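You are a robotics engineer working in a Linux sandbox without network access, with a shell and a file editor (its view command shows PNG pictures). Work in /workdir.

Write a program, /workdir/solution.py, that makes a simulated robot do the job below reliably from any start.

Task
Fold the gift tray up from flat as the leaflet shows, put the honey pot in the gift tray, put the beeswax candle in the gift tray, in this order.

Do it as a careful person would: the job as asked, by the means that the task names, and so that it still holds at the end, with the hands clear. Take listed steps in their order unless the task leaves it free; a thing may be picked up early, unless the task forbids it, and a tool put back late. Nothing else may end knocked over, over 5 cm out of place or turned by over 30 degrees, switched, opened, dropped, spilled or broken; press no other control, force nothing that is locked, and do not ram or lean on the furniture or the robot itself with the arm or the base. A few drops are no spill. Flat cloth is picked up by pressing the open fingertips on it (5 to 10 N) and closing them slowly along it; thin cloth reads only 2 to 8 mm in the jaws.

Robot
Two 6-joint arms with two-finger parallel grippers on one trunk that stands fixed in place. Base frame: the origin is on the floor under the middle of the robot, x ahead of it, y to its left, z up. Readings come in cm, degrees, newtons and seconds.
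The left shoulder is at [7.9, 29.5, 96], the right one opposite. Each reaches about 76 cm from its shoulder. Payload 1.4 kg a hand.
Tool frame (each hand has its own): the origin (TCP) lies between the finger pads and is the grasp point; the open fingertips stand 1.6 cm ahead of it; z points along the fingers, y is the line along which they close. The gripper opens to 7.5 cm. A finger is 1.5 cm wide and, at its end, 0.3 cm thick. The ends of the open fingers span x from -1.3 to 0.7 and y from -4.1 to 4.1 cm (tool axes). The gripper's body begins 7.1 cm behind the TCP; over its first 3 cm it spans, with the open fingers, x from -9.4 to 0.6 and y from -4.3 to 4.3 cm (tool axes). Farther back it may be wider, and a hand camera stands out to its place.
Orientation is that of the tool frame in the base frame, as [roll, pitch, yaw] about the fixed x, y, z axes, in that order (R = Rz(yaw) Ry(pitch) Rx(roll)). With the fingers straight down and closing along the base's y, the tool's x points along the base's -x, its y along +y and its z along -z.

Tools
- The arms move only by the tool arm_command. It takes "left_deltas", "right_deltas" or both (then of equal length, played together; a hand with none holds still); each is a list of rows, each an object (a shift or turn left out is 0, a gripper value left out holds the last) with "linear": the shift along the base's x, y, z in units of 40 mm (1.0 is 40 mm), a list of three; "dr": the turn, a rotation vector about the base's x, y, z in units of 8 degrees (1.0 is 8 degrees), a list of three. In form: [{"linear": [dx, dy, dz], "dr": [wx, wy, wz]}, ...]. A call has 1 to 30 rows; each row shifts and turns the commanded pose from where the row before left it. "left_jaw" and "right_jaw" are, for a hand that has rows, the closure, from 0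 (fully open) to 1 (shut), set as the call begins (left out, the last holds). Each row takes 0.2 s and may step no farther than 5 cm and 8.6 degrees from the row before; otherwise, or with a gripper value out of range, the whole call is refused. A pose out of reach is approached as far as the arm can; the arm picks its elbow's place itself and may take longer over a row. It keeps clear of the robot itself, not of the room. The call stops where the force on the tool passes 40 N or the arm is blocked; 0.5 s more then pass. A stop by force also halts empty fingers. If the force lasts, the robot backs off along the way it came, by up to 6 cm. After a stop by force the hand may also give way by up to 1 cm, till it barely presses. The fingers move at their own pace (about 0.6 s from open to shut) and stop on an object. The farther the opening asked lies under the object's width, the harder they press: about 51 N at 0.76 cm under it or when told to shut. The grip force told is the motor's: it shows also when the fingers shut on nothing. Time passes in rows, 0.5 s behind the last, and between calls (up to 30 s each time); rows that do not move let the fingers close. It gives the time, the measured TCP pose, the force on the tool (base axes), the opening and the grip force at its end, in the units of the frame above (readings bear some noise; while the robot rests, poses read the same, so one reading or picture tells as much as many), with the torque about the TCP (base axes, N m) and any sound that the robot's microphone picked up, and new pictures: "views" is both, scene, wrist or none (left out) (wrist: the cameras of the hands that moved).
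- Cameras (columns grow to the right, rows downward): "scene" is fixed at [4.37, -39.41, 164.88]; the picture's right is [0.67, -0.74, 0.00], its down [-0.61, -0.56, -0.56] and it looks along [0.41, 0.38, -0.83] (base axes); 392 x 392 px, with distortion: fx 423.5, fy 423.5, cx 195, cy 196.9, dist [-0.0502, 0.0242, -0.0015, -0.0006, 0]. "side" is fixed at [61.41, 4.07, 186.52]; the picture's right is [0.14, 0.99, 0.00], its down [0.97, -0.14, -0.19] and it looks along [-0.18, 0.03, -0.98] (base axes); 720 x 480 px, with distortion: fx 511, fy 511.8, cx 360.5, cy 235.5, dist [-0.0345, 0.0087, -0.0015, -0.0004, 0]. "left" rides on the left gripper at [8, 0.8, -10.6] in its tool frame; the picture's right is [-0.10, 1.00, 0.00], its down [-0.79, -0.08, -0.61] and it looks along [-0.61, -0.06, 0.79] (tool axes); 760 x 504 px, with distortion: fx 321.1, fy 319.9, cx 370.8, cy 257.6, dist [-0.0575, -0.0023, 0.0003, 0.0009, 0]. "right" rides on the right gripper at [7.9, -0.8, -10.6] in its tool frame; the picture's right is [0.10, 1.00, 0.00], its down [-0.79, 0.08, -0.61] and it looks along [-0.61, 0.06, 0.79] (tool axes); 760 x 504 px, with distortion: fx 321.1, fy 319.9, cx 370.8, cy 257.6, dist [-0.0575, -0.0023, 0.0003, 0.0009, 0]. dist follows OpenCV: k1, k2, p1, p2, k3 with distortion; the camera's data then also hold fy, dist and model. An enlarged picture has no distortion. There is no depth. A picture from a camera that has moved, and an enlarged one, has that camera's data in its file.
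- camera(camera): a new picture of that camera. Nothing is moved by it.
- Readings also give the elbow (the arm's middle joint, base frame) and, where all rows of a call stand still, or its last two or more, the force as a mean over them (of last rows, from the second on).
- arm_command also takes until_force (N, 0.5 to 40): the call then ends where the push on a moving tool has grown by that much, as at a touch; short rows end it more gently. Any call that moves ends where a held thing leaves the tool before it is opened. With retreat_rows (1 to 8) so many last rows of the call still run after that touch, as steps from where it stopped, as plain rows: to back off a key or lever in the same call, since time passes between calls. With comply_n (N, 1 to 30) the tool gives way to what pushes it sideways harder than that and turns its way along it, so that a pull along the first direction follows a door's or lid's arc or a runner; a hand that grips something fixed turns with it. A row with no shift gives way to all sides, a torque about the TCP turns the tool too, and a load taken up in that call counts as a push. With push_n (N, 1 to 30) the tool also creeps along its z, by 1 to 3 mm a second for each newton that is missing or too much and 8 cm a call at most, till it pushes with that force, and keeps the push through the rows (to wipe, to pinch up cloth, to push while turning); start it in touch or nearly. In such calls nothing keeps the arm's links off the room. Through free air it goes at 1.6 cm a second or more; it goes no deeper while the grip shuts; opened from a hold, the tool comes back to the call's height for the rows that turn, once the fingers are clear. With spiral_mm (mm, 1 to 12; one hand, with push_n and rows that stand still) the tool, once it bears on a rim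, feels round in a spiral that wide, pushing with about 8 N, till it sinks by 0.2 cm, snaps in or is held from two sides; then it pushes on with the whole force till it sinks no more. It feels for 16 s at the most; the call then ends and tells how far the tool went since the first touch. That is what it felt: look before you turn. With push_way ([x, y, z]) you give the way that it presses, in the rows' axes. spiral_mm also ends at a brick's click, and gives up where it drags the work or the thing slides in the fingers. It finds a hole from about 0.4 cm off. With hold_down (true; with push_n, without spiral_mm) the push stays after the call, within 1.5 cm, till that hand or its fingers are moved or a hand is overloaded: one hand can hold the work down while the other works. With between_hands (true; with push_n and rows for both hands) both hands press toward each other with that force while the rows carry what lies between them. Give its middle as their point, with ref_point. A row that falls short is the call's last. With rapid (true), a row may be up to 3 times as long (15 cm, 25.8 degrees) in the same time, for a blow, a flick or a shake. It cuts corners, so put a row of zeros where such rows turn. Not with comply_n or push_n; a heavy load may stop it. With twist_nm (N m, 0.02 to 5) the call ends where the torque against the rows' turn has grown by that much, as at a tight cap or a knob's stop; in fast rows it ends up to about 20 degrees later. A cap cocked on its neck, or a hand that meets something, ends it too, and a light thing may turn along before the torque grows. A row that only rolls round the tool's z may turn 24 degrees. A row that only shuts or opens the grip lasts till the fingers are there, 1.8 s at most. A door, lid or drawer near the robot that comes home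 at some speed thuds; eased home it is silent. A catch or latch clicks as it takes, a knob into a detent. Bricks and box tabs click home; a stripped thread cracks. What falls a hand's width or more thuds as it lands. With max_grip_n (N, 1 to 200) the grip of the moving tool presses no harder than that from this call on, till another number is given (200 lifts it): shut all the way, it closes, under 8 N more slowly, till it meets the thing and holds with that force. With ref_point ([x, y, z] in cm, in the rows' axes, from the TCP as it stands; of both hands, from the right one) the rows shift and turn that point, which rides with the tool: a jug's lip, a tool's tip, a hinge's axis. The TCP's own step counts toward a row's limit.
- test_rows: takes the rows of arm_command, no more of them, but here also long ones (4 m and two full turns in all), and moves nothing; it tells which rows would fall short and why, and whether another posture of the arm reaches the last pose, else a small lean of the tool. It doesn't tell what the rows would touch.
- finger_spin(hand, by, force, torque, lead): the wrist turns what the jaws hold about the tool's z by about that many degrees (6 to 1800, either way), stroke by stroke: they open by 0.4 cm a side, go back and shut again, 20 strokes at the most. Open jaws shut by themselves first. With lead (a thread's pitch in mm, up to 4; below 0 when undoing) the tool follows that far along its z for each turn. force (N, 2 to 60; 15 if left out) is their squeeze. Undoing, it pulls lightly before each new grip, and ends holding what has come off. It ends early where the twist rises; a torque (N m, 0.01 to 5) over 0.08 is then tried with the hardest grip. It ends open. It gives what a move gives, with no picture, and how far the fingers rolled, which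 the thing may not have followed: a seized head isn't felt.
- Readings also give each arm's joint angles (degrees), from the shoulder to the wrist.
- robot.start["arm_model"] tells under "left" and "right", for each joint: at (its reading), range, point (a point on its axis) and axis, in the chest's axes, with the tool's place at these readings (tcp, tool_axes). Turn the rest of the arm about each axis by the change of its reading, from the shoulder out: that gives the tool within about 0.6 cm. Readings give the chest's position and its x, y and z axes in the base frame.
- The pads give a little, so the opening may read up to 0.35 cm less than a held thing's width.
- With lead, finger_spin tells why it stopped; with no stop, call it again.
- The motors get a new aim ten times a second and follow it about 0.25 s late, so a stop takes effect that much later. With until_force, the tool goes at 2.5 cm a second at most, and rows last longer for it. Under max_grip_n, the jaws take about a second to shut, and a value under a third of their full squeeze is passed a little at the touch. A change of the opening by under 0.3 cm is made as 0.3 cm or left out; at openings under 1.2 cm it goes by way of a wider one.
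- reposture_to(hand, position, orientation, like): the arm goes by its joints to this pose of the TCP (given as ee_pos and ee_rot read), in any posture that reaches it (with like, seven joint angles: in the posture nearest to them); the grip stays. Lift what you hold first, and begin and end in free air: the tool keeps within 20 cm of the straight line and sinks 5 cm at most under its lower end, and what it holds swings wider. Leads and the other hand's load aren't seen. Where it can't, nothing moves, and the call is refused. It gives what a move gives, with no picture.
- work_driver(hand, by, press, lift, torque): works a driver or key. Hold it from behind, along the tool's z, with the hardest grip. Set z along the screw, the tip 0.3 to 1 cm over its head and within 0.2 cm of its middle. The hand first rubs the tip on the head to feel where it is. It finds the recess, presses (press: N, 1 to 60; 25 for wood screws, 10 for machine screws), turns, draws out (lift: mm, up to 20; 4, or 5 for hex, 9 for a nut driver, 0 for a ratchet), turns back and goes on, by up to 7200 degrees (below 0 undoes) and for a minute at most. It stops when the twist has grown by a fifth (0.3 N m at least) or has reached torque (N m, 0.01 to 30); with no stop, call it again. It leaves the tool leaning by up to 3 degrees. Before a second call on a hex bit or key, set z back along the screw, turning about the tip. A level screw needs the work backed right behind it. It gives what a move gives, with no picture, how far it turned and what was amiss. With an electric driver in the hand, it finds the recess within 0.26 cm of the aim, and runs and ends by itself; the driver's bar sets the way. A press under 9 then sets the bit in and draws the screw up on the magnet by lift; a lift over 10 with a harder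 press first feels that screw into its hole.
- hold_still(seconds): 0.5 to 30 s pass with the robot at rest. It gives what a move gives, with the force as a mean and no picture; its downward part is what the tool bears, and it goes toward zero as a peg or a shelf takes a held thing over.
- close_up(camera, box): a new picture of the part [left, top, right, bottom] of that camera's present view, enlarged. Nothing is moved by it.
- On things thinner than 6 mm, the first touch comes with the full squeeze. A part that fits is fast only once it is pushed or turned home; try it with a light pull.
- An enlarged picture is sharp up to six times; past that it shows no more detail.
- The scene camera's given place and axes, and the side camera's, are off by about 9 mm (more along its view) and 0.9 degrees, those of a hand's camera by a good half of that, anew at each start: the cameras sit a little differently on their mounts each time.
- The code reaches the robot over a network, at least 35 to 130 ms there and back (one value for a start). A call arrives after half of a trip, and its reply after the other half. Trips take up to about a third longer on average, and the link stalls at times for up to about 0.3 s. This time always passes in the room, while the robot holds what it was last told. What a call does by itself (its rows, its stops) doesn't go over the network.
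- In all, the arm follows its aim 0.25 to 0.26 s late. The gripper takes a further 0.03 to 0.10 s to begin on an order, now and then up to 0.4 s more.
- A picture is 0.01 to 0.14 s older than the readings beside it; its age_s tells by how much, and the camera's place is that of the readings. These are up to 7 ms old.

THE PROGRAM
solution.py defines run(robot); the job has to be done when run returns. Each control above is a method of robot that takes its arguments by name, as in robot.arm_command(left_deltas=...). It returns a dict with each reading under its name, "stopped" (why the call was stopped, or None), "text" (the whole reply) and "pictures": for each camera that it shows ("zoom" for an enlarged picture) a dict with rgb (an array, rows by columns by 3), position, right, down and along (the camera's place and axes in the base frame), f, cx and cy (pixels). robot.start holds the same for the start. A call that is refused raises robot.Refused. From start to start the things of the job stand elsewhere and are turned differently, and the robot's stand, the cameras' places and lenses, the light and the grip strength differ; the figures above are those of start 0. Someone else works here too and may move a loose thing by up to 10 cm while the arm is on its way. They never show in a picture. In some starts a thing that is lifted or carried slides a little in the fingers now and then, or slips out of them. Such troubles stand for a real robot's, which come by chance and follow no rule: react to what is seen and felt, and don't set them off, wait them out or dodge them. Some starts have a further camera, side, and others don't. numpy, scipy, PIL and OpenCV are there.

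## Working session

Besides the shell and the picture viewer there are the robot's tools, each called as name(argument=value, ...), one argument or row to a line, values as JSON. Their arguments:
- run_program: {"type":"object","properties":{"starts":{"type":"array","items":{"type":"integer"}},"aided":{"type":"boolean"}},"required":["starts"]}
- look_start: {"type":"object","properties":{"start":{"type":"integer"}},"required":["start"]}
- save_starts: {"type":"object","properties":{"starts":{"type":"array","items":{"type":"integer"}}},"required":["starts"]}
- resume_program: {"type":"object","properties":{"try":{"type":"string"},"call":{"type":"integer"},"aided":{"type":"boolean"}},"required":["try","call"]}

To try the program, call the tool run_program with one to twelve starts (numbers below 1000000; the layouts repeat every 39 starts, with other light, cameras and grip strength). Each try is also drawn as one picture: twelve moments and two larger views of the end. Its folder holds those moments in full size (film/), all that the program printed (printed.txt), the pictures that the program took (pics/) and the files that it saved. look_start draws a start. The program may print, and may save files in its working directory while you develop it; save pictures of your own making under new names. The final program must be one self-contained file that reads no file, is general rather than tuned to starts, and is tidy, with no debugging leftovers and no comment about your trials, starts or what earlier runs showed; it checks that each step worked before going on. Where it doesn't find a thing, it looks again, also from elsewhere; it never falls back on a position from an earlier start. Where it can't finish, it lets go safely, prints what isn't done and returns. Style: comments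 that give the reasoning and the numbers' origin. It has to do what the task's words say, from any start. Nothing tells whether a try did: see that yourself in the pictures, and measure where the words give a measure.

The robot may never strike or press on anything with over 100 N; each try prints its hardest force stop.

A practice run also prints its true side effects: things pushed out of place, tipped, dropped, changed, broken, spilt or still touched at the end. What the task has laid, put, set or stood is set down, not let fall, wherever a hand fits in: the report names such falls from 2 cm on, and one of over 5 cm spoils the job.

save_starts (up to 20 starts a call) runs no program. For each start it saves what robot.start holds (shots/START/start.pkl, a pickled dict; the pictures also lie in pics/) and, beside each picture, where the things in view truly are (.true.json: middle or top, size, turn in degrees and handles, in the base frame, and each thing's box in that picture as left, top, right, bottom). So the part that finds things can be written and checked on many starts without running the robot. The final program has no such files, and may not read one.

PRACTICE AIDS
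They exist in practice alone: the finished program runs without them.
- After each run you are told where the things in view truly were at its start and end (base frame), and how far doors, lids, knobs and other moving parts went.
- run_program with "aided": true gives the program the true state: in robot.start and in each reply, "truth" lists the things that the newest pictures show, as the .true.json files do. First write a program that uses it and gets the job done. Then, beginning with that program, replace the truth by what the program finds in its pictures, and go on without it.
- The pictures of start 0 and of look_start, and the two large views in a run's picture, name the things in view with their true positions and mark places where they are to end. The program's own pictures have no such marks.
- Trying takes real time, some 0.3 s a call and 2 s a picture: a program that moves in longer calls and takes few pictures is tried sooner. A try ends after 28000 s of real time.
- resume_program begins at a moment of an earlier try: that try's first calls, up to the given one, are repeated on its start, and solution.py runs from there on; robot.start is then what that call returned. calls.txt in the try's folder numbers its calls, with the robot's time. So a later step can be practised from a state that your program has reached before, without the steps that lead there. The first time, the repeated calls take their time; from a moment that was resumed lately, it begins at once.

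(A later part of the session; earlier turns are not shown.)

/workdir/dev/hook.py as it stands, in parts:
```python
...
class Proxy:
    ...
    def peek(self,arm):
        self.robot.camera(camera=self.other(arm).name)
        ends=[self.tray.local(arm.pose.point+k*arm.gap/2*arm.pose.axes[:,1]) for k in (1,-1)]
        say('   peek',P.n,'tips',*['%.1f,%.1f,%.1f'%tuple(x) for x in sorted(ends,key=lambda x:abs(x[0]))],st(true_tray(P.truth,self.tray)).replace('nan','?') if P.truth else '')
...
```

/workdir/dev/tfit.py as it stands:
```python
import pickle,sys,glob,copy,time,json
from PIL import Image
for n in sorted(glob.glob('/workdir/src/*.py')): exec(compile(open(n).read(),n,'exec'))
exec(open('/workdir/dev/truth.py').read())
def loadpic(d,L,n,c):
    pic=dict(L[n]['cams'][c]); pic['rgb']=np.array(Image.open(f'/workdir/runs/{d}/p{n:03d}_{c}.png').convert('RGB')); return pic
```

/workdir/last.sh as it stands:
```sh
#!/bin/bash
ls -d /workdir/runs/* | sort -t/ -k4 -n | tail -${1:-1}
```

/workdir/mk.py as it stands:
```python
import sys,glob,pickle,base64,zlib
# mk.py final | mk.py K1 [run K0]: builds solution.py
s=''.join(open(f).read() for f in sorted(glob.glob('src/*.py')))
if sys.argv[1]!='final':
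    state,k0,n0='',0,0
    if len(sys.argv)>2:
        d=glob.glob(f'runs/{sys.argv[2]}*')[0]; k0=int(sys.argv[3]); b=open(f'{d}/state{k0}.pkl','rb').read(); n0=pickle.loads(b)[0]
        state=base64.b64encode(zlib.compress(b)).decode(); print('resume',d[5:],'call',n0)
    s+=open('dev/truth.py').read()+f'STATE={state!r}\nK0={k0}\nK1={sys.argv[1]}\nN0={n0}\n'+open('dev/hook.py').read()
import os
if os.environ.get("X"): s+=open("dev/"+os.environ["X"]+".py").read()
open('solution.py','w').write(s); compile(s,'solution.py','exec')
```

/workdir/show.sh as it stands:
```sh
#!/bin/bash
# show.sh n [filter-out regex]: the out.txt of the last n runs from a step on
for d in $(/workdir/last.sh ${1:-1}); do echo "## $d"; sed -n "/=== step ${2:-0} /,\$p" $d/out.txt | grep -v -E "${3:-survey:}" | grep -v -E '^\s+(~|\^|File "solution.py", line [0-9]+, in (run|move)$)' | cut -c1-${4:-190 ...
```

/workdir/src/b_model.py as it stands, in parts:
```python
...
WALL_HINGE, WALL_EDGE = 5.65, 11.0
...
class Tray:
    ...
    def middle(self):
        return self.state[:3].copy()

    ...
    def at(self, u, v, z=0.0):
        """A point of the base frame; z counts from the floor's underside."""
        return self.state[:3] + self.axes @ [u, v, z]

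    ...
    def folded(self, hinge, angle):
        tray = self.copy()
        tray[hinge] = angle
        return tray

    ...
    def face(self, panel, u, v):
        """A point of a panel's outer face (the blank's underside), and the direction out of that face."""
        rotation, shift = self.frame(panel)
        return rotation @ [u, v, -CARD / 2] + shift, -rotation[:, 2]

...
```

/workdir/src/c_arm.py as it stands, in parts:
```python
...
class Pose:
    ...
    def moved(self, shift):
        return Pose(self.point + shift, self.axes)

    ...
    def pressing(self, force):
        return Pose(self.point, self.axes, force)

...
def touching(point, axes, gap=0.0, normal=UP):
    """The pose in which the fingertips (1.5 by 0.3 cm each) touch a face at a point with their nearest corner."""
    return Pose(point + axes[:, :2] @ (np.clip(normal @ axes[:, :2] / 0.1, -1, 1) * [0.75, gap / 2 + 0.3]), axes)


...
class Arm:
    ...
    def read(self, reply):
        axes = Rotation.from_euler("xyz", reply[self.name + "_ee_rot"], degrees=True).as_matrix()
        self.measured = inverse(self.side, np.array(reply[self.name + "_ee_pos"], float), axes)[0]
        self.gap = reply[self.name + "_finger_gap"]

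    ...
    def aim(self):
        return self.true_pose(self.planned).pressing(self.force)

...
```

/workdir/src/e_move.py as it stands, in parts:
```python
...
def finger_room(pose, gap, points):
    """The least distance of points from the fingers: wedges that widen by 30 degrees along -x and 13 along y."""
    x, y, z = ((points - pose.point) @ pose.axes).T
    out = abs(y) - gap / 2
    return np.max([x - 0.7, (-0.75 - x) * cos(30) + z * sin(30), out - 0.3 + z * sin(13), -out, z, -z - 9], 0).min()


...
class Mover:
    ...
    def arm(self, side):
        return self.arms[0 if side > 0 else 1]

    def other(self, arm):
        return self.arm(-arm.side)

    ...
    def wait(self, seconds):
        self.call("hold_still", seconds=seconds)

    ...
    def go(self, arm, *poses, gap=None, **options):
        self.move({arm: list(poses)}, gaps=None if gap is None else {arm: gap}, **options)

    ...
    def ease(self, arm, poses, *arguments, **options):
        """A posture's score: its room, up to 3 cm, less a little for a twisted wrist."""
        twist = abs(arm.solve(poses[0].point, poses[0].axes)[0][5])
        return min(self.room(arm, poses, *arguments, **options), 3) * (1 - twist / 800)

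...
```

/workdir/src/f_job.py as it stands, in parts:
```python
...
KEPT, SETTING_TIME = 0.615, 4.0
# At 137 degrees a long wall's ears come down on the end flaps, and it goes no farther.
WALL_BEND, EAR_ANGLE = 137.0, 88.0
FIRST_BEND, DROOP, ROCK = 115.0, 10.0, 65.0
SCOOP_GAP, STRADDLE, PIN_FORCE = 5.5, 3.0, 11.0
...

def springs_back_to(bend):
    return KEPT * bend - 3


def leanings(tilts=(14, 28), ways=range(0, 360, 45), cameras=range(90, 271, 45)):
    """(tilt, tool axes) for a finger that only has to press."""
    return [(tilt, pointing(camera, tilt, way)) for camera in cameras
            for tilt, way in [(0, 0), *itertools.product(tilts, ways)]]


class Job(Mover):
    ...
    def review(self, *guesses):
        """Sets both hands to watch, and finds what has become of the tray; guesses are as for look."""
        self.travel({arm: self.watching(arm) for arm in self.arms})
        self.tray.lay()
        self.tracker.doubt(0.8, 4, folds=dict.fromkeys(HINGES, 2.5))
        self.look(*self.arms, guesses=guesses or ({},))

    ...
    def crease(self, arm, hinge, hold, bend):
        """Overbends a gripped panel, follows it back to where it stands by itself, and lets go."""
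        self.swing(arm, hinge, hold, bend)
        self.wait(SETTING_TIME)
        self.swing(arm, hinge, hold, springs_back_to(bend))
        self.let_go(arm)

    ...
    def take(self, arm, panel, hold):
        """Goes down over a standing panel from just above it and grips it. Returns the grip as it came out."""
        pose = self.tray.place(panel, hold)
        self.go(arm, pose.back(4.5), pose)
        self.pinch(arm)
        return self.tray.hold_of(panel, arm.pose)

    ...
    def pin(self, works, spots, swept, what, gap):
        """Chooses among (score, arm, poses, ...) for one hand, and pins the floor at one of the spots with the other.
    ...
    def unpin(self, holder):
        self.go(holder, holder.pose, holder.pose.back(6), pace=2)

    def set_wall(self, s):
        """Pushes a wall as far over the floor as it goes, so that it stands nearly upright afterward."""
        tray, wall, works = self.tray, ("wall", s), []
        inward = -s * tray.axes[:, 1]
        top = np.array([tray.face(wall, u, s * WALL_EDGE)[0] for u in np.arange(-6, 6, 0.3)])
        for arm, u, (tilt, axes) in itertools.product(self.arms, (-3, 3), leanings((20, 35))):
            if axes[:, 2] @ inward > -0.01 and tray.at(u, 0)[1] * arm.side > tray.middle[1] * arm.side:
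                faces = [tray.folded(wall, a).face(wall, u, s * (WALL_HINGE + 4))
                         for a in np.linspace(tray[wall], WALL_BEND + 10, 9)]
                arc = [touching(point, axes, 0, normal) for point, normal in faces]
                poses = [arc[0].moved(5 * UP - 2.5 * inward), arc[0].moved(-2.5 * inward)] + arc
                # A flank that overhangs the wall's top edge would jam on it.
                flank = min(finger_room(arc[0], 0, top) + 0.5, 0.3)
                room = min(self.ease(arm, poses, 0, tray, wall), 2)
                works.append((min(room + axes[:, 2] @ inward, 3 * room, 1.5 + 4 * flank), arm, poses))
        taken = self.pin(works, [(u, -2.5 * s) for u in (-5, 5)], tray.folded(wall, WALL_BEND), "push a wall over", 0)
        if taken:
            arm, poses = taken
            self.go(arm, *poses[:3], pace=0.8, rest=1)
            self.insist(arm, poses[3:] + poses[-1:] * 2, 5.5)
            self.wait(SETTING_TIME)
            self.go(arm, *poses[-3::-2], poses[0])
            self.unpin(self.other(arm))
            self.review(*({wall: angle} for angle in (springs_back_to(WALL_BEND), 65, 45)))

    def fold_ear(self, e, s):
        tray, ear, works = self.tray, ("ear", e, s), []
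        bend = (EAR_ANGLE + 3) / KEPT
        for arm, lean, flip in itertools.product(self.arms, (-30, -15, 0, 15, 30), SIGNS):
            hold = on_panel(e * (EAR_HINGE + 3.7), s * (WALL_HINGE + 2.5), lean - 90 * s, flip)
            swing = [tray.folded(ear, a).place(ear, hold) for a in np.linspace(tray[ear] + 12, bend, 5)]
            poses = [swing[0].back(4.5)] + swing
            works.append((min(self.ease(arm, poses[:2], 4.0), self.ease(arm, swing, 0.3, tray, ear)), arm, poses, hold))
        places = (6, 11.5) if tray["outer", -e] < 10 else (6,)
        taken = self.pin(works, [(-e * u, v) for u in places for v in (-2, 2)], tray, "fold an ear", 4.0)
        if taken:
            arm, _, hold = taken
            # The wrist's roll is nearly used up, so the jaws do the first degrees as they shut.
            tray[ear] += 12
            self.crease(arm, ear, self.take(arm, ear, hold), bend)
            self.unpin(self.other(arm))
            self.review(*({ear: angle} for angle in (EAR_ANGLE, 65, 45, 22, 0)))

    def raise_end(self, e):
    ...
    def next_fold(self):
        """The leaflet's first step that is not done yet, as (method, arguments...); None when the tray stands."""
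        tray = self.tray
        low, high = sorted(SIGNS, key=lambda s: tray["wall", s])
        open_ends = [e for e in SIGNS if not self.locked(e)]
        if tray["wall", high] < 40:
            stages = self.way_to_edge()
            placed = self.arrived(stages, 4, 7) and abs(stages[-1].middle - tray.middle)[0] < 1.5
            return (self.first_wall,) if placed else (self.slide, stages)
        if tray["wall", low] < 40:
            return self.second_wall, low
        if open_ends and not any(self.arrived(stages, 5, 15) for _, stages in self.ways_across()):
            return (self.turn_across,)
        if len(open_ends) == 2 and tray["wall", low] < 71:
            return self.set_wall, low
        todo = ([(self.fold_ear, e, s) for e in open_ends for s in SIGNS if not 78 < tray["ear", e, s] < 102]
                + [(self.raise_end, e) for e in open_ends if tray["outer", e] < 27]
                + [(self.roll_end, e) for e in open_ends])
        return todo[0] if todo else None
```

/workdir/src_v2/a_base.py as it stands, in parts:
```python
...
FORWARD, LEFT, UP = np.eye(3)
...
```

```bash
cd /workdir && for d in runs/01[3-6]_start18; do echo "## $d"; cat $d/out.txt $d/printed.txt 2>/dev/null | cut -c1-170 | tail -22; done; cat dev/e11.py | cut -c1-200
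```

```text
## runs/013_start18
5  l [ 4.  -1.5  0.3] at [ 4.32 -1.93  0.09] e [ 0.2  4.9  2.7  2.2  5.6 -0.9]  c[38.8, 2.1, 74.1] 104 t0 F0.1 B0.1 | L e0.1,0.0 w0.0,0.0,0.0 | R e0.0,0.0 w0.1,0.0,-0.0
6  r [ -2.  -12.   -1.8] at [ -1.79 -13.29   5.94] e [ -2.3  16.6   0.4 -19.2  -1.3  -3.2] right hand out of reac=row 1 (row 1: the arm would meet the robot's body; short
7  r [-2.  -9.  -1.8] at [ -2.68 -10.86   6.65] e [ -2.5  18.4  -2.1 -16.9  -2.5  -3.3]  c[38.8, 2.1, 74.1] 104 t0 F0.1 B0.1 | L e0.1,0.0 w0.0,0.0,0.0 | R e0.0,0.0 w0.1,0
8 up-10 r [-2.   -9.1  -0.61] at [ -2.75 -11.05   7.87] e [ -2.2  15.5   0.4 -17.2  -1.   -1.6]  c[38.8, 2.1, 74.1] 104 t0 F0.1 B0.1 | L e0.1,0.0 w0.0,0.0,0.0 | R e0.0,0.
9 down r [-2.   -8.74 -1.64] at [ -2.2  -10.23   7.02] e [ -2.6  18.2  -1.7 -17.7  -2.8  -2.7]  c[38.8, 2.1, 74.1] 104 t0 F0.1 B0.1 | L e0.1,0.0 w0.0,0.0,0.0 | R e0.0,0.0
10 up10 r [-2.   -9.1   0.61] at [ -3.07 -11.1    8.82] e [ -1.9  14.6   1.2 -17.8  -1.   -1.2]  c[38.8, 2.1, 74.1] 104 t0 F0.1 B0.1 | L e0.1,0.0 w0.0,0.0,0.0 | R e0.0,0.
11 down r [-2.   -8.74 -1.64] at [-1.85 -9.98  7.26] e [ -2.6  18.2  -1.  -17.8  -2.7  -2.9]  c[38.8, 2.1, 74.1] 104 t0 F0.1 B0.1 | L e0.1,0.0 w0.0,0.0,0.0 | R e0.0,0.0 w
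12 up30 r [-2.   -8.68  1.75] at [-1.89 -9.88 10.45] e [ -2.5  13.3   1.9 -17.1  -2.7  -2.7]  c[38.8, 2.1, 74.1] 104 t0 F0.1 B0.1 | L e0.1,0.0 w0.0,0.0,0.0 | R e0.0,0.0 w
13 down r [-2.   -8.74 -1.64] at [ -2.08 -10.22   7.04] e [ -2.2  18.   -1.2 -18.1  -2.7  -1.6]  c[38.8, 2.1, 74.1] 104 t0 F0.1 B0.1 | L e0.1,0.0 w0.0,0.0,0.0 | R e0.0,0.
14 up45 r [-2.   -8.12  2.48] at [-1.96 -9.29 11.16] e [ -2.5  12.8   2.2 -16.8  -3.   -2.7]  c[38.8, 2.1, 74.1] 104 t0 F0.1 B0.1 | L e0.1,0.0 w0.0,0.0,0.0 | R e0.0,0.0 w
15 down r [-2.   -9.03 -0.91] at [ -2.34 -10.28   7.79] e [ -2.2  17.8  -0.6 -18.5  -2.7  -2.7]  c[38.8, 2.1, 74.1] 104 t0 F0.1 B0.1 | L e0.1,0.0 w0.0,0.0,0.0 | R e0.0,0.
16 up60 r [-2.   -7.4   3.03] at [-2.06 -8.58 11.73] e [ -2.4  12.3   2.7 -17.1  -3.2  -2.9]  c[38.8, 2.1, 74.1] 104 t0 F0.1 B0.1 | L e0.1,0.0 w0.0,0.0,0.0 | R e0.0,0.0 w
17 down r [-2.   -9.03 -0.91] at [ -2.23 -10.17   7.87] e [ -2.2  17.9  -0.7 -18.   -2.8  -2.6]  c[38.8, 2.1, 74.1] 104 t0 F0.1 B0.1 | L e0.1,0.0 w0.0,0.0,0.0 | R e0.0,0.
18 up75 r [-2.   -6.56  3.38] at [-2.43 -8.08 11.66] e [ -2.4  14.9   1.4 -16.   -3.1  -2.6]  c[38.8, 2.1, 74.1] 104 t0 F0.1 B0.1 | L e0.1,0.0 w0.0,0.0,0.0 | R e0.0,0.0 w
19 down r [-2.   -9.03 -0.91] at [ -2.29 -10.24   7.72] e [ -2.2  17.6  -0.5 -18.4  -2.7  -2.7]  c[38.8, 2.1, 74.1] 104 t0 F0.1 B0.1 | L e0.1,0.0 w0.0,0.0,0.0 | R e0.0,0.
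20 up90 r [-2.   -5.65  3.5 ] at [-2.42 -7.18 12.02] e [ -2.3  15.3   1.2 -15.7  -3.   -2.5]  c[38.8, 2.1, 74.1] 104 t0 F0.1 B0.1 | L e0.1,0.0 w-0.0,0.0,0.0 | R e0.0,0.0 
21 down r [-2.   -9.03 -0.91] at [ -2.25 -10.19   7.69] e [ -2.1  17.5  -0.5 -18.1  -2.7  -2.8]  c[38.8, 2.1, 74.1] 104 t0 F0.1 B0.1 | L e0.1,0.0 w-0.0,0.0,0.0 | R e0.0,0
22 up105 r [-2.   -4.74  3.38] at [-2.35 -6.25 11.87] e [ -2.3  14.8   1.3 -17.4  -3.3  -2.9]  c[38.8, 2.1, 74.1] 104 t0 F0.1 B0.1 | L e0.1,0.0 w-0.0,0.0,0.0 | R e0.0,0.0
23 down r [-2.   -9.03 -0.91] at [ -2.05 -10.13   7.79] e [ -2.2  17.7  -0.5 -17.8  -2.5  -2.8]  c[38.8, 2.1, 74.1] 104 t0 F0.1 B0.1 | L e0.1,0.0 w-0.0,0.0,0.0 | R e0.0,0
24 up120 r [-2.   -3.9   3.03] at [-2.45 -5.38 11.48] e [ -2.1  14.8   1.  -17.1  -3.1  -2.8]  c[38.8, 2.1, 74.1] 104 t0 F0.1 B0.1 | L e0.1,0.0 w-0.0,0.0,0.0 | R e0.0,0.0
25 down r [-2.   -9.03 -0.91] at [ -2.13 -10.09   7.74] e [ -2.   17.5  -0.3 -18.   -2.5  -2.7]  c[38.8, 2.1, 74.1] 104 t0 F0.1 B0.1 | L e0.1,0.0 w-0.0,0.0,0.0 | R e0.0,0
28 rest r [-2.   -9.03 -0.91] at [ -2.09 -10.05   7.72] e [ -2.1  17.4  -0.3 -17.8  -2.6  -2.6]  c[38.8, 2.0, 74.1] 104 t0 F0.1 B0.1 | L e0.1,0.0 w-0.0,0.0,0.0 | R e0.0,0
## runs/014_start18
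5  l [ 4.  -1.5  0.3] at [ 4.38 -1.94  0.1 ] e [ 0.3  5.   2.4  2.5  5.6 -1.1]  c[38.8, 2.1, 74.1] 104 t0 F0.1 B0.1 | L e0.1,0.0 w0.0,0.0,0.0 | R e0.0,0.0 w0.1,0.0,-0.0
6  r [ -3.  -12.   -1.8] at [ -2.77 -12.32  -1.91] e [-1.   0.6  0.2 -2.6 -1.3 -1.7]  c[38.8, 2.1, 74.1] 104 t0 F0.1 B0.1 | L e0.1,0.0 w0.0,0.0,0.0 | R e0.0,0.0 w0.1,0.0,
7  r [-3.  -9.  -1.8] at [ -2.88 -10.12  -2.06] e [-1.2  1.1 -0.5 -1.6 -0.2 -2.2]  c[38.8, 2.1, 74.1] 104 t0 F0.1 B0.0 | L e0.1,0.0 w0.0,0.0,0.0 | R e0.0,0.0 w0.1,0.0,-0.
8 up-10 r [-3.   -9.1  -0.61] at [ -2.91 -10.19  -1.31] e [-0.6 -2.5  1.5 -0.9  1.4 -0.6]  c[38.8, 2.1, 74.1] 104 t0 F0.1 B5.5 | L e0.1,0.0 w0.0,0.0,0.0 | R e0.0,0.0 w0.1
9 down r [-3.   -8.74 -1.64] at [ -3.03 -10.08  -2.  ] e [-1.2  1.  -0.6 -3.9  0.1 -2. ]  c[38.8, 2.1, 74.1] 104 t0 F0.1 B0.4 | L e0.1,0.0 w0.0,0.0,0.0 | R e0.0,0.0 w0.1,
10 up10 r [-3.   -9.1   0.61] at [ -3.18 -10.38  -0.37] e [-0.3 -2.9  1.6 -1.4  1.8 -0.8]  c[38.9, 2.1, 74.1] 104 t0 F0.1 B10.3 | L e0.1,0.0 w0.0,0.0,0.0 | R e0.0,0.0 w0.
11 down r [-3.   -8.74 -1.64] at [ -3.06 -10.04  -2.07] e [-1.   0.7 -0.3 -4.2  0.2 -1.7]  c[38.9, 2.1, 74.1] 104 t0 F0.1 B-0.0 | L e0.1,0.0 w0.0,0.0,0.0 | R e0.0,0.0 w0.
12 up30 r [-3.   -8.68  1.75] at [ -3.22 -10.25   0.31] e [-0.9 -3.6 -0.5 -1.3  0.8 -1.6]  c[38.9, 2.1, 74.1] 105 t0 F0.1 B15.7 | L e0.1,0.0 w0.0,0.0,0.0 | R e0.0,0.0 w0.
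13 down r [-3.   -8.74 -1.64] at [-2.83 -9.98 -2.13] e [-0.9  0.9  1.4 -3.3  0.9 -1.6]  c[38.9, 2.1, 74.1] 105 t0 F0.1 B1.0 | L e0.1,0.0 w0.0,0.0,0.0 | R e0.0,0.0 w0.1,0.
14 up45 r [-3.   -8.12  2.48] at [ -3.32 -10.     0.88] e [-1.  -3.3 -1.4 -0.8  0.8 -2.1]  c[38.9, 2.1, 74.1] 105 t0 F0.1 B22.3 | L e0.1,0.0 w0.0,0.0,0.0 | R e0.0,0.0 w0.
15 down r [-3.   -9.03 -0.91] at [ -3.01 -10.09  -1.32] e [-0.6  0.6  0.1 -4.2  0.8 -1.5]  c[38.9, 2.1, 74.1] 105 t0 F0.1 B6.3 | L e0.1,0.0 w0.0,0.0,0.0 | R e0.0,0.0 w0.1
16 up60 r [-3.   -7.4   3.03] at [-3.33 -9.73  1.25] e [-1.3 -3.6 -1.1 -2.   1.1 -2.4]  c[39.0, 2.0, 74.1] 105 t0 F0.1 B26.8 | L e0.1,0.0 w0.0,0.0,0.0 | R e0.0,0.0 w0.1,-
17 down r [-3.   -9.03 -0.91] at [-2.93 -9.85 -1.21] e [-0.6  0.8 -0.2 -3.3  0.4 -1.4]  c[39.0, 2.0, 74.1] 105 t0 F0.1 B9.3 | L e0.1,0.0 w-0.0,0.0,0.0 | R e0.0,0.0 w0.1,-
18 up75 r [-3.   -6.56  3.38] at [-3.61 -9.21  1.63] e [-1.2 -0.5 -1.5 -2.7  1.3 -2.2]  c[39.3, 2.0, 74.1] 107 t0 F0.1 B33.3 | L e0.1,0.0 w-0.0,0.0,0.0 | R e0.0,0.0 w0.1,
19 down r [-3.   -9.03 -0.91] at [-3.02 -9.5  -1.14] e [-0.5  0.7 -0.  -3.  -0.3 -1.1]  c[39.3, 2.0, 74.1] 107 t0 F0.1 B12.4 | L e0.1,0.0 w-0.0,0.0,0.0 | R e0.0,0.0 w0.1,
20 up90 r [-3.   -5.65  3.5 ] at [-3.79 -8.72  2.05] e [-1.4  0.1 -1.5 -4.2  1.2 -2.4]  c[39.6, 2.1, 74.1] 109 t0 F0.1 B36.8 | L e0.1,0.0 w0.0,0.0,0.0 | R e0.0,0.0 w0.1,-
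21 down r [-3.   -9.03 -0.91] at [-2.95 -9.21 -1.05] e [-0.5  0.5  0.4 -3.  -0.9 -1.1]  c[39.6, 2.1, 74.1] 109 t0 F0.1 B12.2 | L e0.1,0.0 w0.0,0.0,0.0 | R e0.0,0.0 w0.1,-
22 up105 r [-3.   -4.74  3.38] at [-3.86 -8.27  1.97] e [-1.7  0.1 -1.4 -5.5  1.2 -2.5]  c[40.1, 2.2, 74.1] 112 t0 F0.1 B34.2 | L e0.1,0.0 w0.0,0.0,0.0 | R e0.0,0.0 w0.1,
23 down r [-3.   -9.03 -0.91] at [-2.74 -8.86 -0.97] e [-0.3  0.8  0.  -1.5 -0.8 -1. ]  c[40.1, 2.2, 74.1] 112 t0 F0.1 B16.1 | L e0.1,0.0 w0.0,0.0,0.0 | R e0.0,0.0 w0.1,-
24 up120 r [-3.   -3.9   3.03] at [-3.83 -8.15  1.8 ] e [-2.3  1.2 -2.5 -7.6  1.3 -2.9] right hand out of reac=row 17 (row 17: the arm would meet the other arm; short by 
25 down r [-3.   -9.03 -0.91] at [-2.95 -9.71 -0.88] e [-1.   1.5 -1.  -2.3 -1.  -1.8]  c[40.7, 2.4, 74.1] 116 t0 F0.1 B15.5 | L e0.1,0.0 w0.0,0.0,0.0 | R e0.0,0.0 w0.1,-
28 rest r [-3.   -9.03 -0.91] at [-2.86 -9.61 -0.87] e [-1.   1.4 -0.8 -2.3 -0.9 -1.7]  c[40.7, 2.4, 74.1] 116 t0 F0.1 B15.5 | L e0.1,0.0 w0.0,0.0,0.0 | R e0.0,0.0 w0.1,-
## runs/015_start18
3  r [-3.   -7.15  2.98] at [-3.35 -7.4   4.45] e [-0.8  1.1  0.9 -3.9 -2.7 -1.3]  c[39.7, 2.2, 74.1] 109 t0 F0.5 B61.7 | L e0.3,0.1 w0.3,0.1,0.0 | R e0.2,0.0 w0.3,-0.0,-
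5  l [23.25  2.09 18.  ] at [23.22  2.58 18.06] e [-0.2 -1.2 -0.9  2.  -1.  -1.7]  c[40.2, 2.9, 74.3] 109 t1 F0.5 B60.1 | L e1.1,0.1 w1.2,0.1,0.0 | R e0.2,0.0 w0.2,-0.0,-
7  r [-3.   -7.15  2.98] at [-2.95 -6.9   4.57] e [-0.7  1.1  0.9 -2.1 -2.6 -1.1]  c[40.2, 2.9, 74.3] 109 t1 F0.5 B60.1 | L e1.1,0.1 w1.2,0.1,0.0 | R e0.2,0.0 w0.2,-0.0,-
8 up75 r [-3.   -6.48  2.94] at [-2.62 -4.68  4.66] e [-1.   2.1  0.6  1.8 -5.9 -0.9]  c[41.7, 3.4, 74.2] 109 t0 F0.5 B69.2 | L e1.1,0.1 w1.0,0.1,0.0 | R e0.2,0.0 w0.2,-0
9 open r [-3.   -7.35  3.09] at [-2.77 -7.69  2.88] e [-0.3 -1.9  1.8 -2.3  0.8  0. ]  c[41.7, 3.2, 74.1] 107 t0 F0.4 B30.0 | L e1.0,0.1 w0.6,0.0,0.0 | R e0.2,0.0 w0.1,-0
11 up90 r [-3.   -5.65  3.05] at [-2.46 -3.13  5.34] e [-1.1  3.   1.   2.6 -6.1 -1.4]  c[44.8, 5.2, 74.3] 110 t1 F0.8 B82.4 | L e1.3,0.1 w0.8,0.1,0.0 | R e0.2,0.0 w0.3,-
12 open r [-3.   -6.53  3.43] at [-2.74 -6.78  3.27] e [-0.3 -2.   1.8 -1.9  0.7 -0. ]  c[44.2, 4.6, 74.2] 112 t0 F0.6 B31.9 | L e1.0,0.1 w0.2,0.1,0.0 | R e0.2,0.0 w-0.1,
Traceback (most recent call last):
  File "solution.py", line 163, in run
    B.path([wall(x,3.2,-0.3) for x in np.arange(a0,a+0.1,(a-a0)/4)],step=0.7,views='wrist'); B.rep(T,f'up{a}')
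    ~~~~~~^^^^^^^^^^^^^^^^^^^^^^^^^^^^^^^^^^^^^^^^^^^^^^^^^^^^^^^^^^^^^^^^^^^^^^^^^^^^^^^^^
  File "solution.py", line 131, in path
    rows=s.plan(ways,step,rstep)+[{}]*wait; h=s.h
         ~~~~~~^^^^^^^^^^^^^^^^^
  File "solution.py", line 122, in plan
    if m<3: raise RuntimeError(f'margin {s.h} {p+(q-p)*t} {m} {qd}')
            ^^^^^^^^^^^^^^^^^^^^^^^^^^^^^^^^^^^^^^^^^^^^^^^^^^^^^^^^
RuntimeError: margin right [40.85  0.01 76.94] -3.063193505020621 [ 43.83  81.7   21.2   91.06  84.48 -68.85]
## runs/016_start18
14 open r [ 0.   -8.86  3.98] at [ 0.2  -8.81  4.08] e [-0.1 -2.9  3.6 -2.9 -0.9 -1.9]  c[46.2, -2.9, 74.1] 57 t0 F1.3 B48.6 | L e1.0,0.1 w0.0,0.1,-0.0 | R e1.3,-0.2 w0.9
16 grip r [ 0.   -7.96  2.91] at [ 0.06 -7.86  3.06] e [-0.5  0.5  2.4 -2.1 -0.8 -1.2]  c[47.2, -3.1, 74.5] 60 t2 F1.1 B47.1 | L e0.9,0.1 w-0.1,0.1,-0.0 | R e2.2,-0.2 w2.
17 up90 r [ 0.   -5.65  3.75] at [ 0.47 -5.29  4.21] e [-0.7  0.8  1.2  0.  -3.  -1.7]  c[47.5, -3.0, 74.3] 59 t2 F1.6 B84.8 | L e0.9,0.1 w0.0,0.1,-0.0 | R e1.3,-0.2 w0.9
19 back r [ 0.   -7.96  2.91] at [ 0.47 -8.59  3.16] e [-0.1  0.9  1.1 -2.6  2.1  0.3]  c[46.8, -2.4, 74.4] 60 t2 F1.2 B50.1 | L e0.9,0.1 w0.1,0.1,-0.0 | R e1.5,-0.2 w1.7
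20 open r [ 0.   -8.86  3.98] at [ 0.07 -8.68  3.92] e [ 0.3 -2.7  3.1 -2.6 -1.5 -1.5]  c[46.8, -2.5, 74.2] 60 t0 F1.2 B49.2 | L e0.8,0.1 w-0.0,0.1,-0.0 | R e1.4,-0.2 w0.
22 rest r [ 0.   -8.86  3.98] at [ 0.09 -8.86  3.92] e [ 0.2 -2.5  3.  -2.5 -1.2 -1.4]  c[46.8, -2.5, 74.2] 60 t0 F1.2 B49.2 | L e0.8,0.1 w-0.0,0.1,-0.0 | R e1.4,-0.2 w0.
24 grip r [ 0.   -7.96  2.91] at [ 0.09 -8.04  2.96] e [-0.4  0.6  2.4 -2.2 -1.1 -0.9]  c[47.6, -2.2, 74.5] 63 t2 F1.1 B48.6 | L e0.8,0.1 w-0.1,0.1,-0.0 | R e1.8,-0.4 w2.
Traceback (most recent call last):
  File "solution.py", line 168, in run
    B.path([wall(x) for x in np.linspace(a0,a,5)[1:]],step=0.7,rstep=7,views='wrist'); B.rep(T,f'up{a}')
    ~~~~~~^^^^^^^^^^^^^^^^^^^^^^^^^^^^^^^^^^^^^^^^^^^^^^^^^^^^^^^^^^^^^^^^^^^^^^^^^^^
  File "solution.py", line 131, in path
    rows=s.plan(ways,step,rstep)+[{}]*wait; h=s.h
         ~~~~~~^^^^^^^^^^^^^^^^^
  File "solution.py", line 122, in plan
    if m<3: raise RuntimeError(f'margin {s.h} {p+(q-p)*t} {m} {qd}')
            ^^^^^^^^^^^^^^^^^^^^^^^^^^^^^^^^^^^^^^^^^^^^^^^^^^^^^^^^
RuntimeError: margin right [42.88 -0.23 77.53] -5.3660914822848405 None
def run(robot):
    b=Bot(robot); b.cmd=CMD
    b.call('arm_command',right_deltas=[{}],views='both')
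    T=Tray(b); A=Imp(b,'left'); B=Imp(b,'right'); B.tip=np.zeros(3)
    def wall(a,r=3.6,dz=0.0):
        return T.P(0,-5.65-r*np.cos(np.radians(a)),0.15+dz+r*np.sin(np.radians(a))),ori(T.a-180,90-a,T.a-90)
    # carry the blank round
    p,R=B.des(); Q=rv([0,0,50-T.a]); c0=T.P(0,0,0); c1=np.array([43,-3,74.])
    B.path([(p+[0,0,1.5],R),(c1+Q@(p-c0)+[0,0,1.5],Q@R),(c1+Q@(p-c0),Q@R)],step=1.5,views='both'); B.rep(T)
    def free(a):
        p,R=wall(a,5.0)
        B.go(p,R,jaw=0,step=0.9,wait=3,views='wrist'); B.rep(T,'open')
    T=Tray(b); free(60)
    for a,t in ((90,0),(90,10),(90,20),(120,0),(140,0),(140,10),(150,0)):
        T=Tray(b); a0=max(truth(b)['back wall']['now'],50)
        B.go(*wall(a0),step=0.7,wait=1)
        B.path([],jaw=1,wait=4,views='wrist'); B.rep(T,'grip')
        B.path([wall(x) for x in np.linspace(a0,a,5)[1:]],step=0.7,rstep=7,views='wrist'); B.rep(T,f'up{a}')
        if t: b.call('hold_still',seconds=t)
        a1=max(a-45,50)
        B.path([wall(x) for x in np.linspace(a,a1,4)[1:]],step=0.7,rstep=7,views='wrist'); B.rep(T,f'back')
        T=Tray(b); free(a1)
        if t==20:
            b.call('hold_still',seconds=10); b.call('arm_command',right_deltas=[{}],views='both'); B.rep(T,'rest')
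```

```bash
cd /workdir && cat > dev/x2.py <<'E'

def _set_wall(self,s):
    insist0=self.insist
    def insist(arm,poses,limit):
        insist0(arm,poses,limit); self.peek(arm)
        n=self.tray.folded(('wall',s),155).face(('wall',s),0,0)[1]
        for F in FS:
            self.go(arm,arm.aim.pressing(-F*n),rest=3); self.peek(arm)
    self.insist=insist; Job.set_wall(self,s); del self.insist
def _next(self):
    global FS
    _next.n+=1; FS=[(8,12,16),(10,15,20,25)][_next.n-1]
    self._set_wall=_set_wall.__get__(self); f=self._set_wall; del self._set_wall
    return f,(-1,1)[_next.n-1]
_next.n=0; Job.next_fold=_next
E
X=x2 python3 mk.py 14 033_start3 12
```

```text
resume 033_start3 call 235
```

resume_program(
  try="033_start3",
  call=235,
  aided=true,
)

```text
start 3: the program ran to its end; ended at 411 s after 65 calls; force stops 0; side effects: none; picture: runs/036_start3/film.png
truly, at the start (base frame, cm): gift tray middle [39.7, -2.0, 74.1], turned 68.0 degrees; honey pot middle [46.1, 36.5, 77.2], turned -99.0 degrees; gift tray inside top [39.3, -1.9, 74.3], turned 68.0 degrees; beeswax candle middle [44.3, -27.4, 76.7], turned -88.0 degrees; gift tray right back ear middle [36.1, 11.2, 74.1], turned to -0.0 degrees (shut 90.0, open 0.0); gift tray back wall middle [32.0, 1.0, 74.1], turned to -0.0 degrees (shut 90.0, open 0.0); gift tray right outer wall middle [43.9, 8.7, 74.1], turned to 0.0 degrees (shut 90.0, open 0.0); gift tray right wall top middle [45.0, 11.4, 74.1], turned to -0.0 degrees (shut 90.0, open 0.0); gift tray right inner wall middle [46.1, 14.2, 74.1], turned to -0.0 degrees (shut 90.0, open 0.0); gift tray right front ear middle [51.3, 5.1, 74.1], turned to -0.0 degrees (shut 90.0, open 0.0); gift tray left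 back ear middle [28.0, -9.2, 74.1], turned to 0.0 degrees (shut 90.0, open 0.0); gift tray front wall middle [47.4, -5.1, 74.1], turned to -0.0 degrees (shut 90.0, open 0.0); gift tray left outer wall middle [35.4, -12.7, 74.1], turned to 0.0 degrees (shut 90.0, open 0.0); gift tray left wall top middle [34.3, -15.5, 74.1], turned to -0.0 degrees (shut 90.0, open 0.0); gift tray left front ear middle [43.2, -15.2, 74.1], turned to -0.0 degrees (shut 90.0, open 0.0); gift tray left inner wall middle [33.2, -18.2, 74.1], turned to -0.0 degrees (shut 90.0, open 0.0)
truly, at the end (base frame, cm): gift tray middle [34.0, -0.3, 74.1], turned 86.0 degrees; honey pot middle [46.1, 36.5, 77.2], turned -99.0 degrees; gift tray inside top [33.6, -0.3, 74.3], turned 86.0 degrees; beeswax candle middle [44.3, -27.4, 76.7], turned -88.0 degrees; gift tray right back ear middle [27.6, 10.4, 76.8], turned to -40.0 degrees (shut 90.0, open 0.0); gift tray left back ear middle [26.3, -10.3, 76.8], turned to -40.0 degrees (shut 90.0, open 0.0); gift tray left front ear middle [39.6, -11.6, 76.6], turned to -11.7 degrees (shut 90.0, open 0.0); gift tray right front ear middle [41.0, 10.2, 76.6], turned to -11.7 degrees (shut 90.0, open 0.0); gift tray left wall top middle [33.1, -14.8, 74.2], turned to 0.3 degrees (shut 90.0, open 0.0); gift tray left inner wall middle [32.9, -17.7, 74.2], turned to -0.0 degrees (shut 90.0, open 0.0); gift tray right wall top middle [34.9, 14.1, 74.2], turned to -0.0 degrees (shut 90.0, open 0.0); gift tray left outer wall middle [33.3, -11.8, 74.2], turned to 0.0 degrees (shut 90.0, open 0.0); gift tray right inner wall middle [35.1, 17.0, 74.2], turned to -0.0 degrees (shut 90.0, open 0.0); gift tray right outer wall middle [34.7, 11.1, 74.2], turned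 to 0.0 degrees (shut 90.0, open 0.0); gift tray back wall middle [28.6, 0.0, 76.8], turned to 94.5 degrees (shut 90.0, open 0.0); gift tray front wall middle [39.8, -0.7, 76.8], turned to 86.7 degrees (shut 90.0, open 0.0)
truly, parts that move: gift tray right back ear turns from 90 (shut) to 0 (open) degrees: -0 at the start, -73 to 0.5 on the way, -40 at the end; gift tray back wall turns from 90 (shut) to 0 (open) degrees: -0 at the start, -0 to 159.2 on the way, 94.5 at the end; gift tray right outer wall turns from 90 (shut) to 0 (open) degrees: 0 at the start, 0 to 0.1 on the way, 0 at the end; gift tray right wall top turns from 90 (shut) to 0 (open) degrees: -0 at the start, -0 to -0 on the way, -0 at the end; gift tray right inner wall turns from 90 (shut) to 0 (open) degrees: -0 at the start, -0 to -0 on the way, -0 at the end; gift tray right front ear turns from 90 (shut) to 0 (open) degrees: -0 at the start, -27.9 to -0 on the way, -11.7 at the end; gift tray left back ear turns from 90 (shut) to 0 (open) degrees: 0 at the start, -73 to 0.6 on the way, -40 at the end; gift tray front wall turns from 90 (shut) to 0 (open) degrees: -0 at the start, -0 to 146.8 on the way, 86.7 at the end
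reached the end of step 13
```

```bash
cd /workdir && ./show.sh 1 12 'withdraw|review:|let_go|press:|pin:| fit[0-9]+ |insist:84' 170
```

```text
## /workdir/runs/036_start3
=== step 12 call 235 t321
>>> _set_wall [-1]
   choose push a wall over 1206 best 2.8 took 2.8 [] r cam180 tilt35 way90 l cam-135 tilt14 way-45
243 t334 set_wall:1333 r 42.6,-3.3,3.8 off -0.2,-0.4,-0.5 0° gap 0.0
   peek 254 tips -2.6,-3.5,3.0 -2.6,-3.5,3.0 (34.0,-0.4,0.0) y87.0 W80/136 E-1/-1/-3/-3
255 t346 insist:1546 r 38.2,-2.7,2.6 off 0.5,-0.2,-0.0 2° gap 0.0 F [-3.  0. -7.]
   peek 256 tips -2.9,-3.7,2.6 -2.9,-3.7,2.6 (34.0,-0.4,0.0) y87.0 W80/137 E-1/-1/-6/-6
257 t348 insist:1546 r 38.2,-2.7,2.6 off 0.5,-0.4,-0.3 2° gap 0.0 F [ -5.   0. -11.]
   peek 258 tips -3.1,-3.6,2.3 -3.1,-3.6,2.3 (34.0,-0.4,0.0) y87.0 W80/141 E-1/-1/-12/-12
259 t350 insist:1546 r 38.2,-2.7,2.6 off 0.2,-0.6,-0.7 2° gap 0.0 F [ -7.   0. -15.]
   peek 260 tips -3.3,-3.3,1.9 -3.3,-3.3,1.9 (34.0,-0.4,0.0) y87.0 W80/144 E-1/-1/-21/-21
262 t359 set_wall:1336 r 45.1,-3.4,8.8 off -0.2,0.1,-0.3 0° gap 0.0
<<< (35.2,0.1,-0.0) y87.6 W79/85 E-1/-3/-11/-11 O0/1/0/0/0/0 | T (33.9,-0.4,0.0) y87.0 W80/87 E-1/-1/-12/-12
=== step 13 call 266 t364
>>> _set_wall [1]
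   test right ha (row 7: the arm would meet the robot's body; short by 0.9 cm and 0.0 degrees; another post
   choose push a wall over 912 best 2.8 took 2.3 [] l cam-135 tilt20 way-45 r cam176 tilt28 way45
275 t378 set_wall:1333 l 28.1,3.1,3.9 off -0.4,0.2,-0.1 1° gap 0.0
   peek 286 tips 2.4,3.3,2.8 2.4,3.3,2.8 (34.0,-0.4,0.0) y87.0 W138/87 E-7/-7/-12/-12
287 t390 insist:1546 l 32.3,2.9,2.4 off -0.0,-0.2,0.1 1° gap 0.0 F [ 4. -0. -9.]
   peek 288 tips 2.4,3.1,2.5 2.4,3.1,2.5 (34.0,-0.4,0.0) y87.0 W142/87 E-16/-16/-12/-12
289 t392 insist:1546 l 32.3,2.9,2.4 off 0.1,-0.2,-0.1 1° gap 0.0 F [  6.  -0. -14.]
   peek 290 tips 2.5,2.9,2.3 2.5,2.9,2.3 (34.0,-0.4,0.0) y87.0 W146/87 E-26/-26/-12/-12
291 t395 insist:1546 l 32.3,2.9,2.4 off 0.3,-0.1,-0.3 0° gap 0.0 F [  8.  -0. -18.]
   peek 292 tips 2.5,2.8,2.0 2.5,2.8,2.0 (34.0,-0.4,0.0) y87.0 W150/87 E-39/-39/-12/-12
293 t397 insist:1546 l 32.3,2.9,2.4 off 0.6,-0.1,-0.9 1° gap 0.0 F [ 11.  -0. -23.]
   peek 294 tips 2.6,2.5,1.5 2.6,2.5,1.5 (34.0,-0.4,0.0) y87.0 W159/87 E-71/-71/-12/-12
296 t406 set_wall:1336 l 25.6,3.2,8.9 off -0.0,-0.0,0.0 0° gap 0.0
<<< (35.2,0.2,-0.0) y87.8 W80/85 E-2/-2/-13/-13 O0/1/0/0/0/1 | T (34.0,-0.3,0.0) y86.0 W94/87 E-40/-40/-12/-12
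=== step 14 call 300 t411
```

```bash
cd /workdir && python3 - <<'E'
p='src/f_job.py'; s=open(p).read()
s=s.replace('''# At 137 degrees a long wall's ears come down on the end flaps, and it goes no farther.
WALL_BEND, EAR_ANGLE = 137.0, 88.0
''','''# The ears fit under the rolled ends only if the long walls stand by themselves at 84 degrees or more.
WALL_ANGLE, EAR_ANGLE = 88.0, 88.0
# From 134 degrees on the roots of a wall's ears bear on the floor; this force takes it on to about 147.
CREASING_FORCE = 16.0
''')
s=s.replace('''def springs_back_to(bend):
    return KEPT * bend - 3
''','''def springs_back_to(bend):
    return KEPT * bend - 3


def overbend_for(angle):
    return (angle + 3) / KEPT
''')
a=s.index("    def set_wall(self, s):"); b=s.index("    def fold_ear(")
s=s[:a]+'''    def set_wall(self, s):
        """Pushes a wall over the floor and presses its crease, so that it stands upright afterward."""
        tray, wall, works = self.tray, ("wall", s), []
        bend, inward = overbend_for(WALL_ANGLE), -s * tray.axes[:, 1]
        top = np.array([tray.face(wall, u, s * WALL_EDGE)[0] for u in np.arange(-6, 6, 0.3)])
        for arm, u, (tilt, axes) in itertools.product(self.arms, (-3, 3), leanings((20, 35))):
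            if axes[:, 2] @ inward > -0.01 and tray.at(u, 0)[1] * arm.side > tray.middle[1] * arm.side:
                faces = [tray.folded(wall, a).face(wall, u, s * (WALL_HINGE + 4.1)) for a in np.linspace(tray[wall], bend, 9)]
                arc = [touching(point, axes, 0, normal) for point, normal in faces]
                poses = [arc[0].moved(5 * UP - 2.5 * inward), arc[0].moved(-2.5 * inward)] + arc
                # A flank that overhangs the wall's top edge would jam on it.
                flank = min(finger_room(arc[0], 0, top) + 0.5, 0.3)
                room = min(self.ease(arm, poses, 0, tray, wall), 2)
                works.append((min(room + axes[:, 2] @ inward, 3 * room, 1.5 + 4 * flank), arm, poses))
        taken = self.pin(works, [(u, -2.5 * s) for u in (-5, 5)], tray.folded(wall, bend), "push a wall over", 0)
        if taken:
            arm, poses = taken
            self.go(arm, *poses[:3], pace=0.8, rest=1)
            self.insist(arm, poses[3:], 5.5)
            # A wall that has been pressed before and still leans needs more.
            force = CREASING_FORCE + 3 * (tray[wall] > 76)
            self.go(arm, poses[-1].pressing(force * (0.47 * inward - 0.88 * UP)))
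            self.wait(SETTING_TIME)
            self.go(arm, poses[-1], *poses[-3::-2], poses[0])
            self.unpin(self.other(arm))
            self.review(*({wall: angle, ("ear", 1, s): ears, ("ear", -1, s): ears}
                          for angle, ears in ((WALL_ANGLE, -13), (94, -35), (78, 0), (62, 0), (45, 0))))

'''+s[b:]
s=s.replace("        bend = (EAR_ANGLE + 3) / KEPT\n","        bend = overbend_for(EAR_ANGLE)\n")
s=s.replace('''            tray[ear] += 12
            self.crease(arm, ear, self.take(arm, ear, hold), bend)
''','''            tray[ear] += 12
            hold = self.take(arm, ear, hold)
            tray["wall", s] = WALL_ANGLE
            self.crease(arm, ear, hold, bend)
''')
s=s.replace('tray["wall", low] < 71','tray["wall", low] < 82')
open(p,'w').write(s)
E
cat dev/dry.py
```

```text
# dry run of the planning on all layouts: the tray does what the program expects
exec(open('/workdir/dev/tfit.py').read())
import traceback
LAY=np.load('/workdir/layouts.npy')
class Dry(Job):
    def __init__(s,k,verbose):
        class R: start=pickle.load(open(f'/workdir/shots/{k}/start.pkl','rb'))
        Job.__init__(s,R); s.k=k; s.log=[]; s.verbose=verbose; s.rows=0
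        _,edge,dx,y,yaw,px,py,cx,cy,*_=LAY[k]; s.edge=edge
        s.tray.state[[0,1,5]]=edge+dx,y,wrap(yaw,180)
        s.things={'honey pot':np.array([edge+px,py,74]),'beeswax candle':np.array([edge+cx,cy,74])}
        rng=np.random.default_rng(k+SEED)
        for a in s.arms: a.error[6:12]=rng.normal(size=6)*[1,1,1,1.5,1.5,2]*0.8
        s.park(*s.arms)
    def call(s,control,**kw):
        for a in s.arms:
            a.measured=a.planned.copy()
            if a.name+'_jaw' in kw: a.gap=max(0.2,7.5*(1-kw[a.name+'_jaw']))
        s.rows+=max([len(v) for k,v in kw.items() if 'deltas' in k]+[0])+2.5+5*kw.get('seconds',0)
        return {'stopped':None}
    def look(s,*a,guesses=({},),**k):
        s.looks=getattr(s,'looks',0)+len(a)
        for h,x in guesses[0].items(): s.tray[h]=x
        return []
    def picture(s,arm): pass
    def allowed(s,paths): return True
    def choose(s,options,what,*a,**k):
        options=list(options); t=time.time()
        r=Job.choose(s,options,what,*a,**k); best=max(o[0] for o in options)
        s.log.append('%s %.1f'%(what.split()[0],best))
        if s.verbose: print('   ',what,len(options),'%.1f'%best,[x for x in r[1:] if isinstance(x,(tuple,int,float))],*[f'{arm.name[0]} {p[-1].point} cam{angle_of(*p[-1].axes[:2,0]):.0f} tilt{np.degrees(np.arccos(-p[-1].axes[2,2])):.0f} way{angle_of(*p[-1].axes[:2,2]):.0f}' for arm,p in r[0].items()])
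        return r
SEED=0
if __name__=='__main__':
    k1=int(sys.argv[1]); ks=[int(x) for x in sys.argv[2:]] or range(39)
    for k in ks:
        t=time.time(); j=Dry(k,len(ks)<3)
        try:
            for _ in range(k1):
                step=j.next_fold()
                if not step: break
                step[0](*step[1:])
            r='ok'
        except Failed as e:
            r='FAILED '+str(e)
            if len(ks)<3: traceback.print_exc()
        print(k,'e%.0f'%j.edge,'(%.0f,%.0f)'%tuple(j.tray.middle[:2]),r,'|',', '.join(j.log),'| %.0fs cpu %.0fs'%(j.rows*0.2,time.time()-t),flush=True)
```

```bash
cd /workdir && sed -i 's/    def picture(s,arm): pass/    def picture(s,arm): pass\n    def peek(s,arm): pass/' dev/dry.py && python3 mk.py 21 033_start3 12
```

```text
resume 033_start3 call 235
```

resume_program(
  try="033_start3",
  call=235,
  aided=true,
)

```text
start 3: the program ran to its end; ended at 484 s after 89 calls; force stops 0; side effects: none; picture: runs/037_start3/film.png
truly, at the start (base frame, cm): gift tray middle [39.7, -2.0, 74.1], turned 68.0 degrees; honey pot middle [46.1, 36.5, 77.2], turned -99.0 degrees; gift tray inside top [39.3, -1.9, 74.3], turned 68.0 degrees; beeswax candle middle [44.3, -27.4, 76.7], turned -88.0 degrees; gift tray right back ear middle [36.1, 11.2, 74.1], turned to -0.0 degrees (shut 90.0, open 0.0); gift tray back wall middle [32.0, 1.0, 74.1], turned to -0.0 degrees (shut 90.0, open 0.0); gift tray right outer wall middle [43.9, 8.7, 74.1], turned to 0.0 degrees (shut 90.0, open 0.0); gift tray right wall top middle [45.0, 11.4, 74.1], turned to -0.0 degrees (shut 90.0, open 0.0); gift tray right inner wall middle [46.1, 14.2, 74.1], turned to -0.0 degrees (shut 90.0, open 0.0);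 gift tray right front ear middle [51.3, 5.1, 74.1], turned to -0.0 degrees (shut 90.0, open 0.0); gift tray left back ear middle [28.0, -9.2, 74.1], turned to 0.0 degrees (shut 90.0, open 0.0); gift tray front wall middle [47.4, -5.1, 74.1], turned to -0.0 degrees (shut 90.0, open 0.0); gift tray left outer wall middle [35.4, -12.7, 74.1], turned to 0.0 degrees (shut 90.0, open 0.0); gift tray left wall top middle [34.3, -15.5, 74.1], turned to -0.0 degrees (shut 90.0, open 0.0); gift tray left front ear middle [43.2, -15.2, 74.1], turned to -0.0 degrees (shut 90.0, open 0.0); gift tray left inner wall middle [33.2, -18.2, 74.1], turned to -0.0 degrees (shut 90.0, open 0.0)
truly, at the end (base frame, cm): gift tray middle [33.9, -0.3, 74.2], turned 87.0 degrees; honey pot middle [46.1, 36.5, 77.2], turned -99.0 degrees; gift tray inside top [33.5, -0.3, 74.3], turned 87.0 degrees; beeswax candle middle [44.3, -27.4, 76.7], turned -88.0 degrees; gift tray right front ear middle [37.6, 8.2, 76.7], turned to 85.5 degrees (shut 90.0, open 0.0); gift tray right back ear middle [31.1, 8.5, 76.8], turned to 86.1 degrees (shut 90.0, open 0.0); gift tray left front ear middle [40.6, -11.1, 76.6], turned to -39.5 degrees (shut 90.0, open 0.0); gift tray front wall middle [39.6, -0.6, 76.8], turned to 88.6 degrees (shut 90.0, open 0.0); gift tray back wall middle [28.1, 0.0, 76.8], turned to 87.6 degrees (shut 90.0, open 0.0); gift tray left back ear middle [26.8, -10.8, 76.6], turned to -16.4 degrees (shut 90.0, open 0.0); gift tray right outer wall middle [34.6, 11.2, 74.2], turned to 0.0 degrees (shut 90.0, open 0.0); gift tray left outer wall middle [33.2, -11.8, 74.2], turned to -0.0 degrees (shut 90.0, open 0.0); gift tray right wall top middle [34.8, 14.2, 74.2], turned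 to -0.0 degrees (shut 90.0, open 0.0); gift tray left wall top middle [33.0, -14.8, 74.2], turned to 0.5 degrees (shut 90.0, open 0.0); gift tray left inner wall middle [32.9, -17.7, 74.2], turned to -0.0 degrees (shut 90.0, open 0.0); gift tray right inner wall middle [34.9, 17.1, 74.2], turned to -0.0 degrees (shut 90.0, open 0.0)
truly, parts that move: gift tray right back ear turns from 90 (shut) to 0 (open) degrees: -0 at the start, -38.4 to 148.3 on the way, 86.1 at the end; gift tray back wall turns from 90 (shut) to 0 (open) degrees: -0 at the start, -0 to 149.4 on the way, 87.6 at the end; gift tray right outer wall turns from 90 (shut) to 0 (open) degrees: 0 at the start, 0 to 0.1 on the way, 0 at the end; gift tray right wall top turns from 90 (shut) to 0 (open) degrees: -0 at the start, -0 to -0 on the way, -0 at the end; gift tray right inner wall turns from 90 (shut) to 0 (open) degrees: -0 at the start, -0 to -0 on the way, -0 at the end; gift tray right front ear turns from 90 (shut) to 0 (open) degrees: -0 at the start, -75 to 147.5 on the way, 85.5 at the end; gift tray left back ear turns from 90 (shut) to 0 (open) degrees: 0 at the start, -38.4 to 0 on the way, -16.4 at the end; gift tray front wall turns from 90 (shut) to 0 (open) degrees: -0 at the start, -0 to 159.9 on the way, 88.6 at the end
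FAILED in step 16 a move ended early (stopped in row 9 (left hand): the arm was blocked (arm near the other arm); the commanded pose is now the measured one)
```

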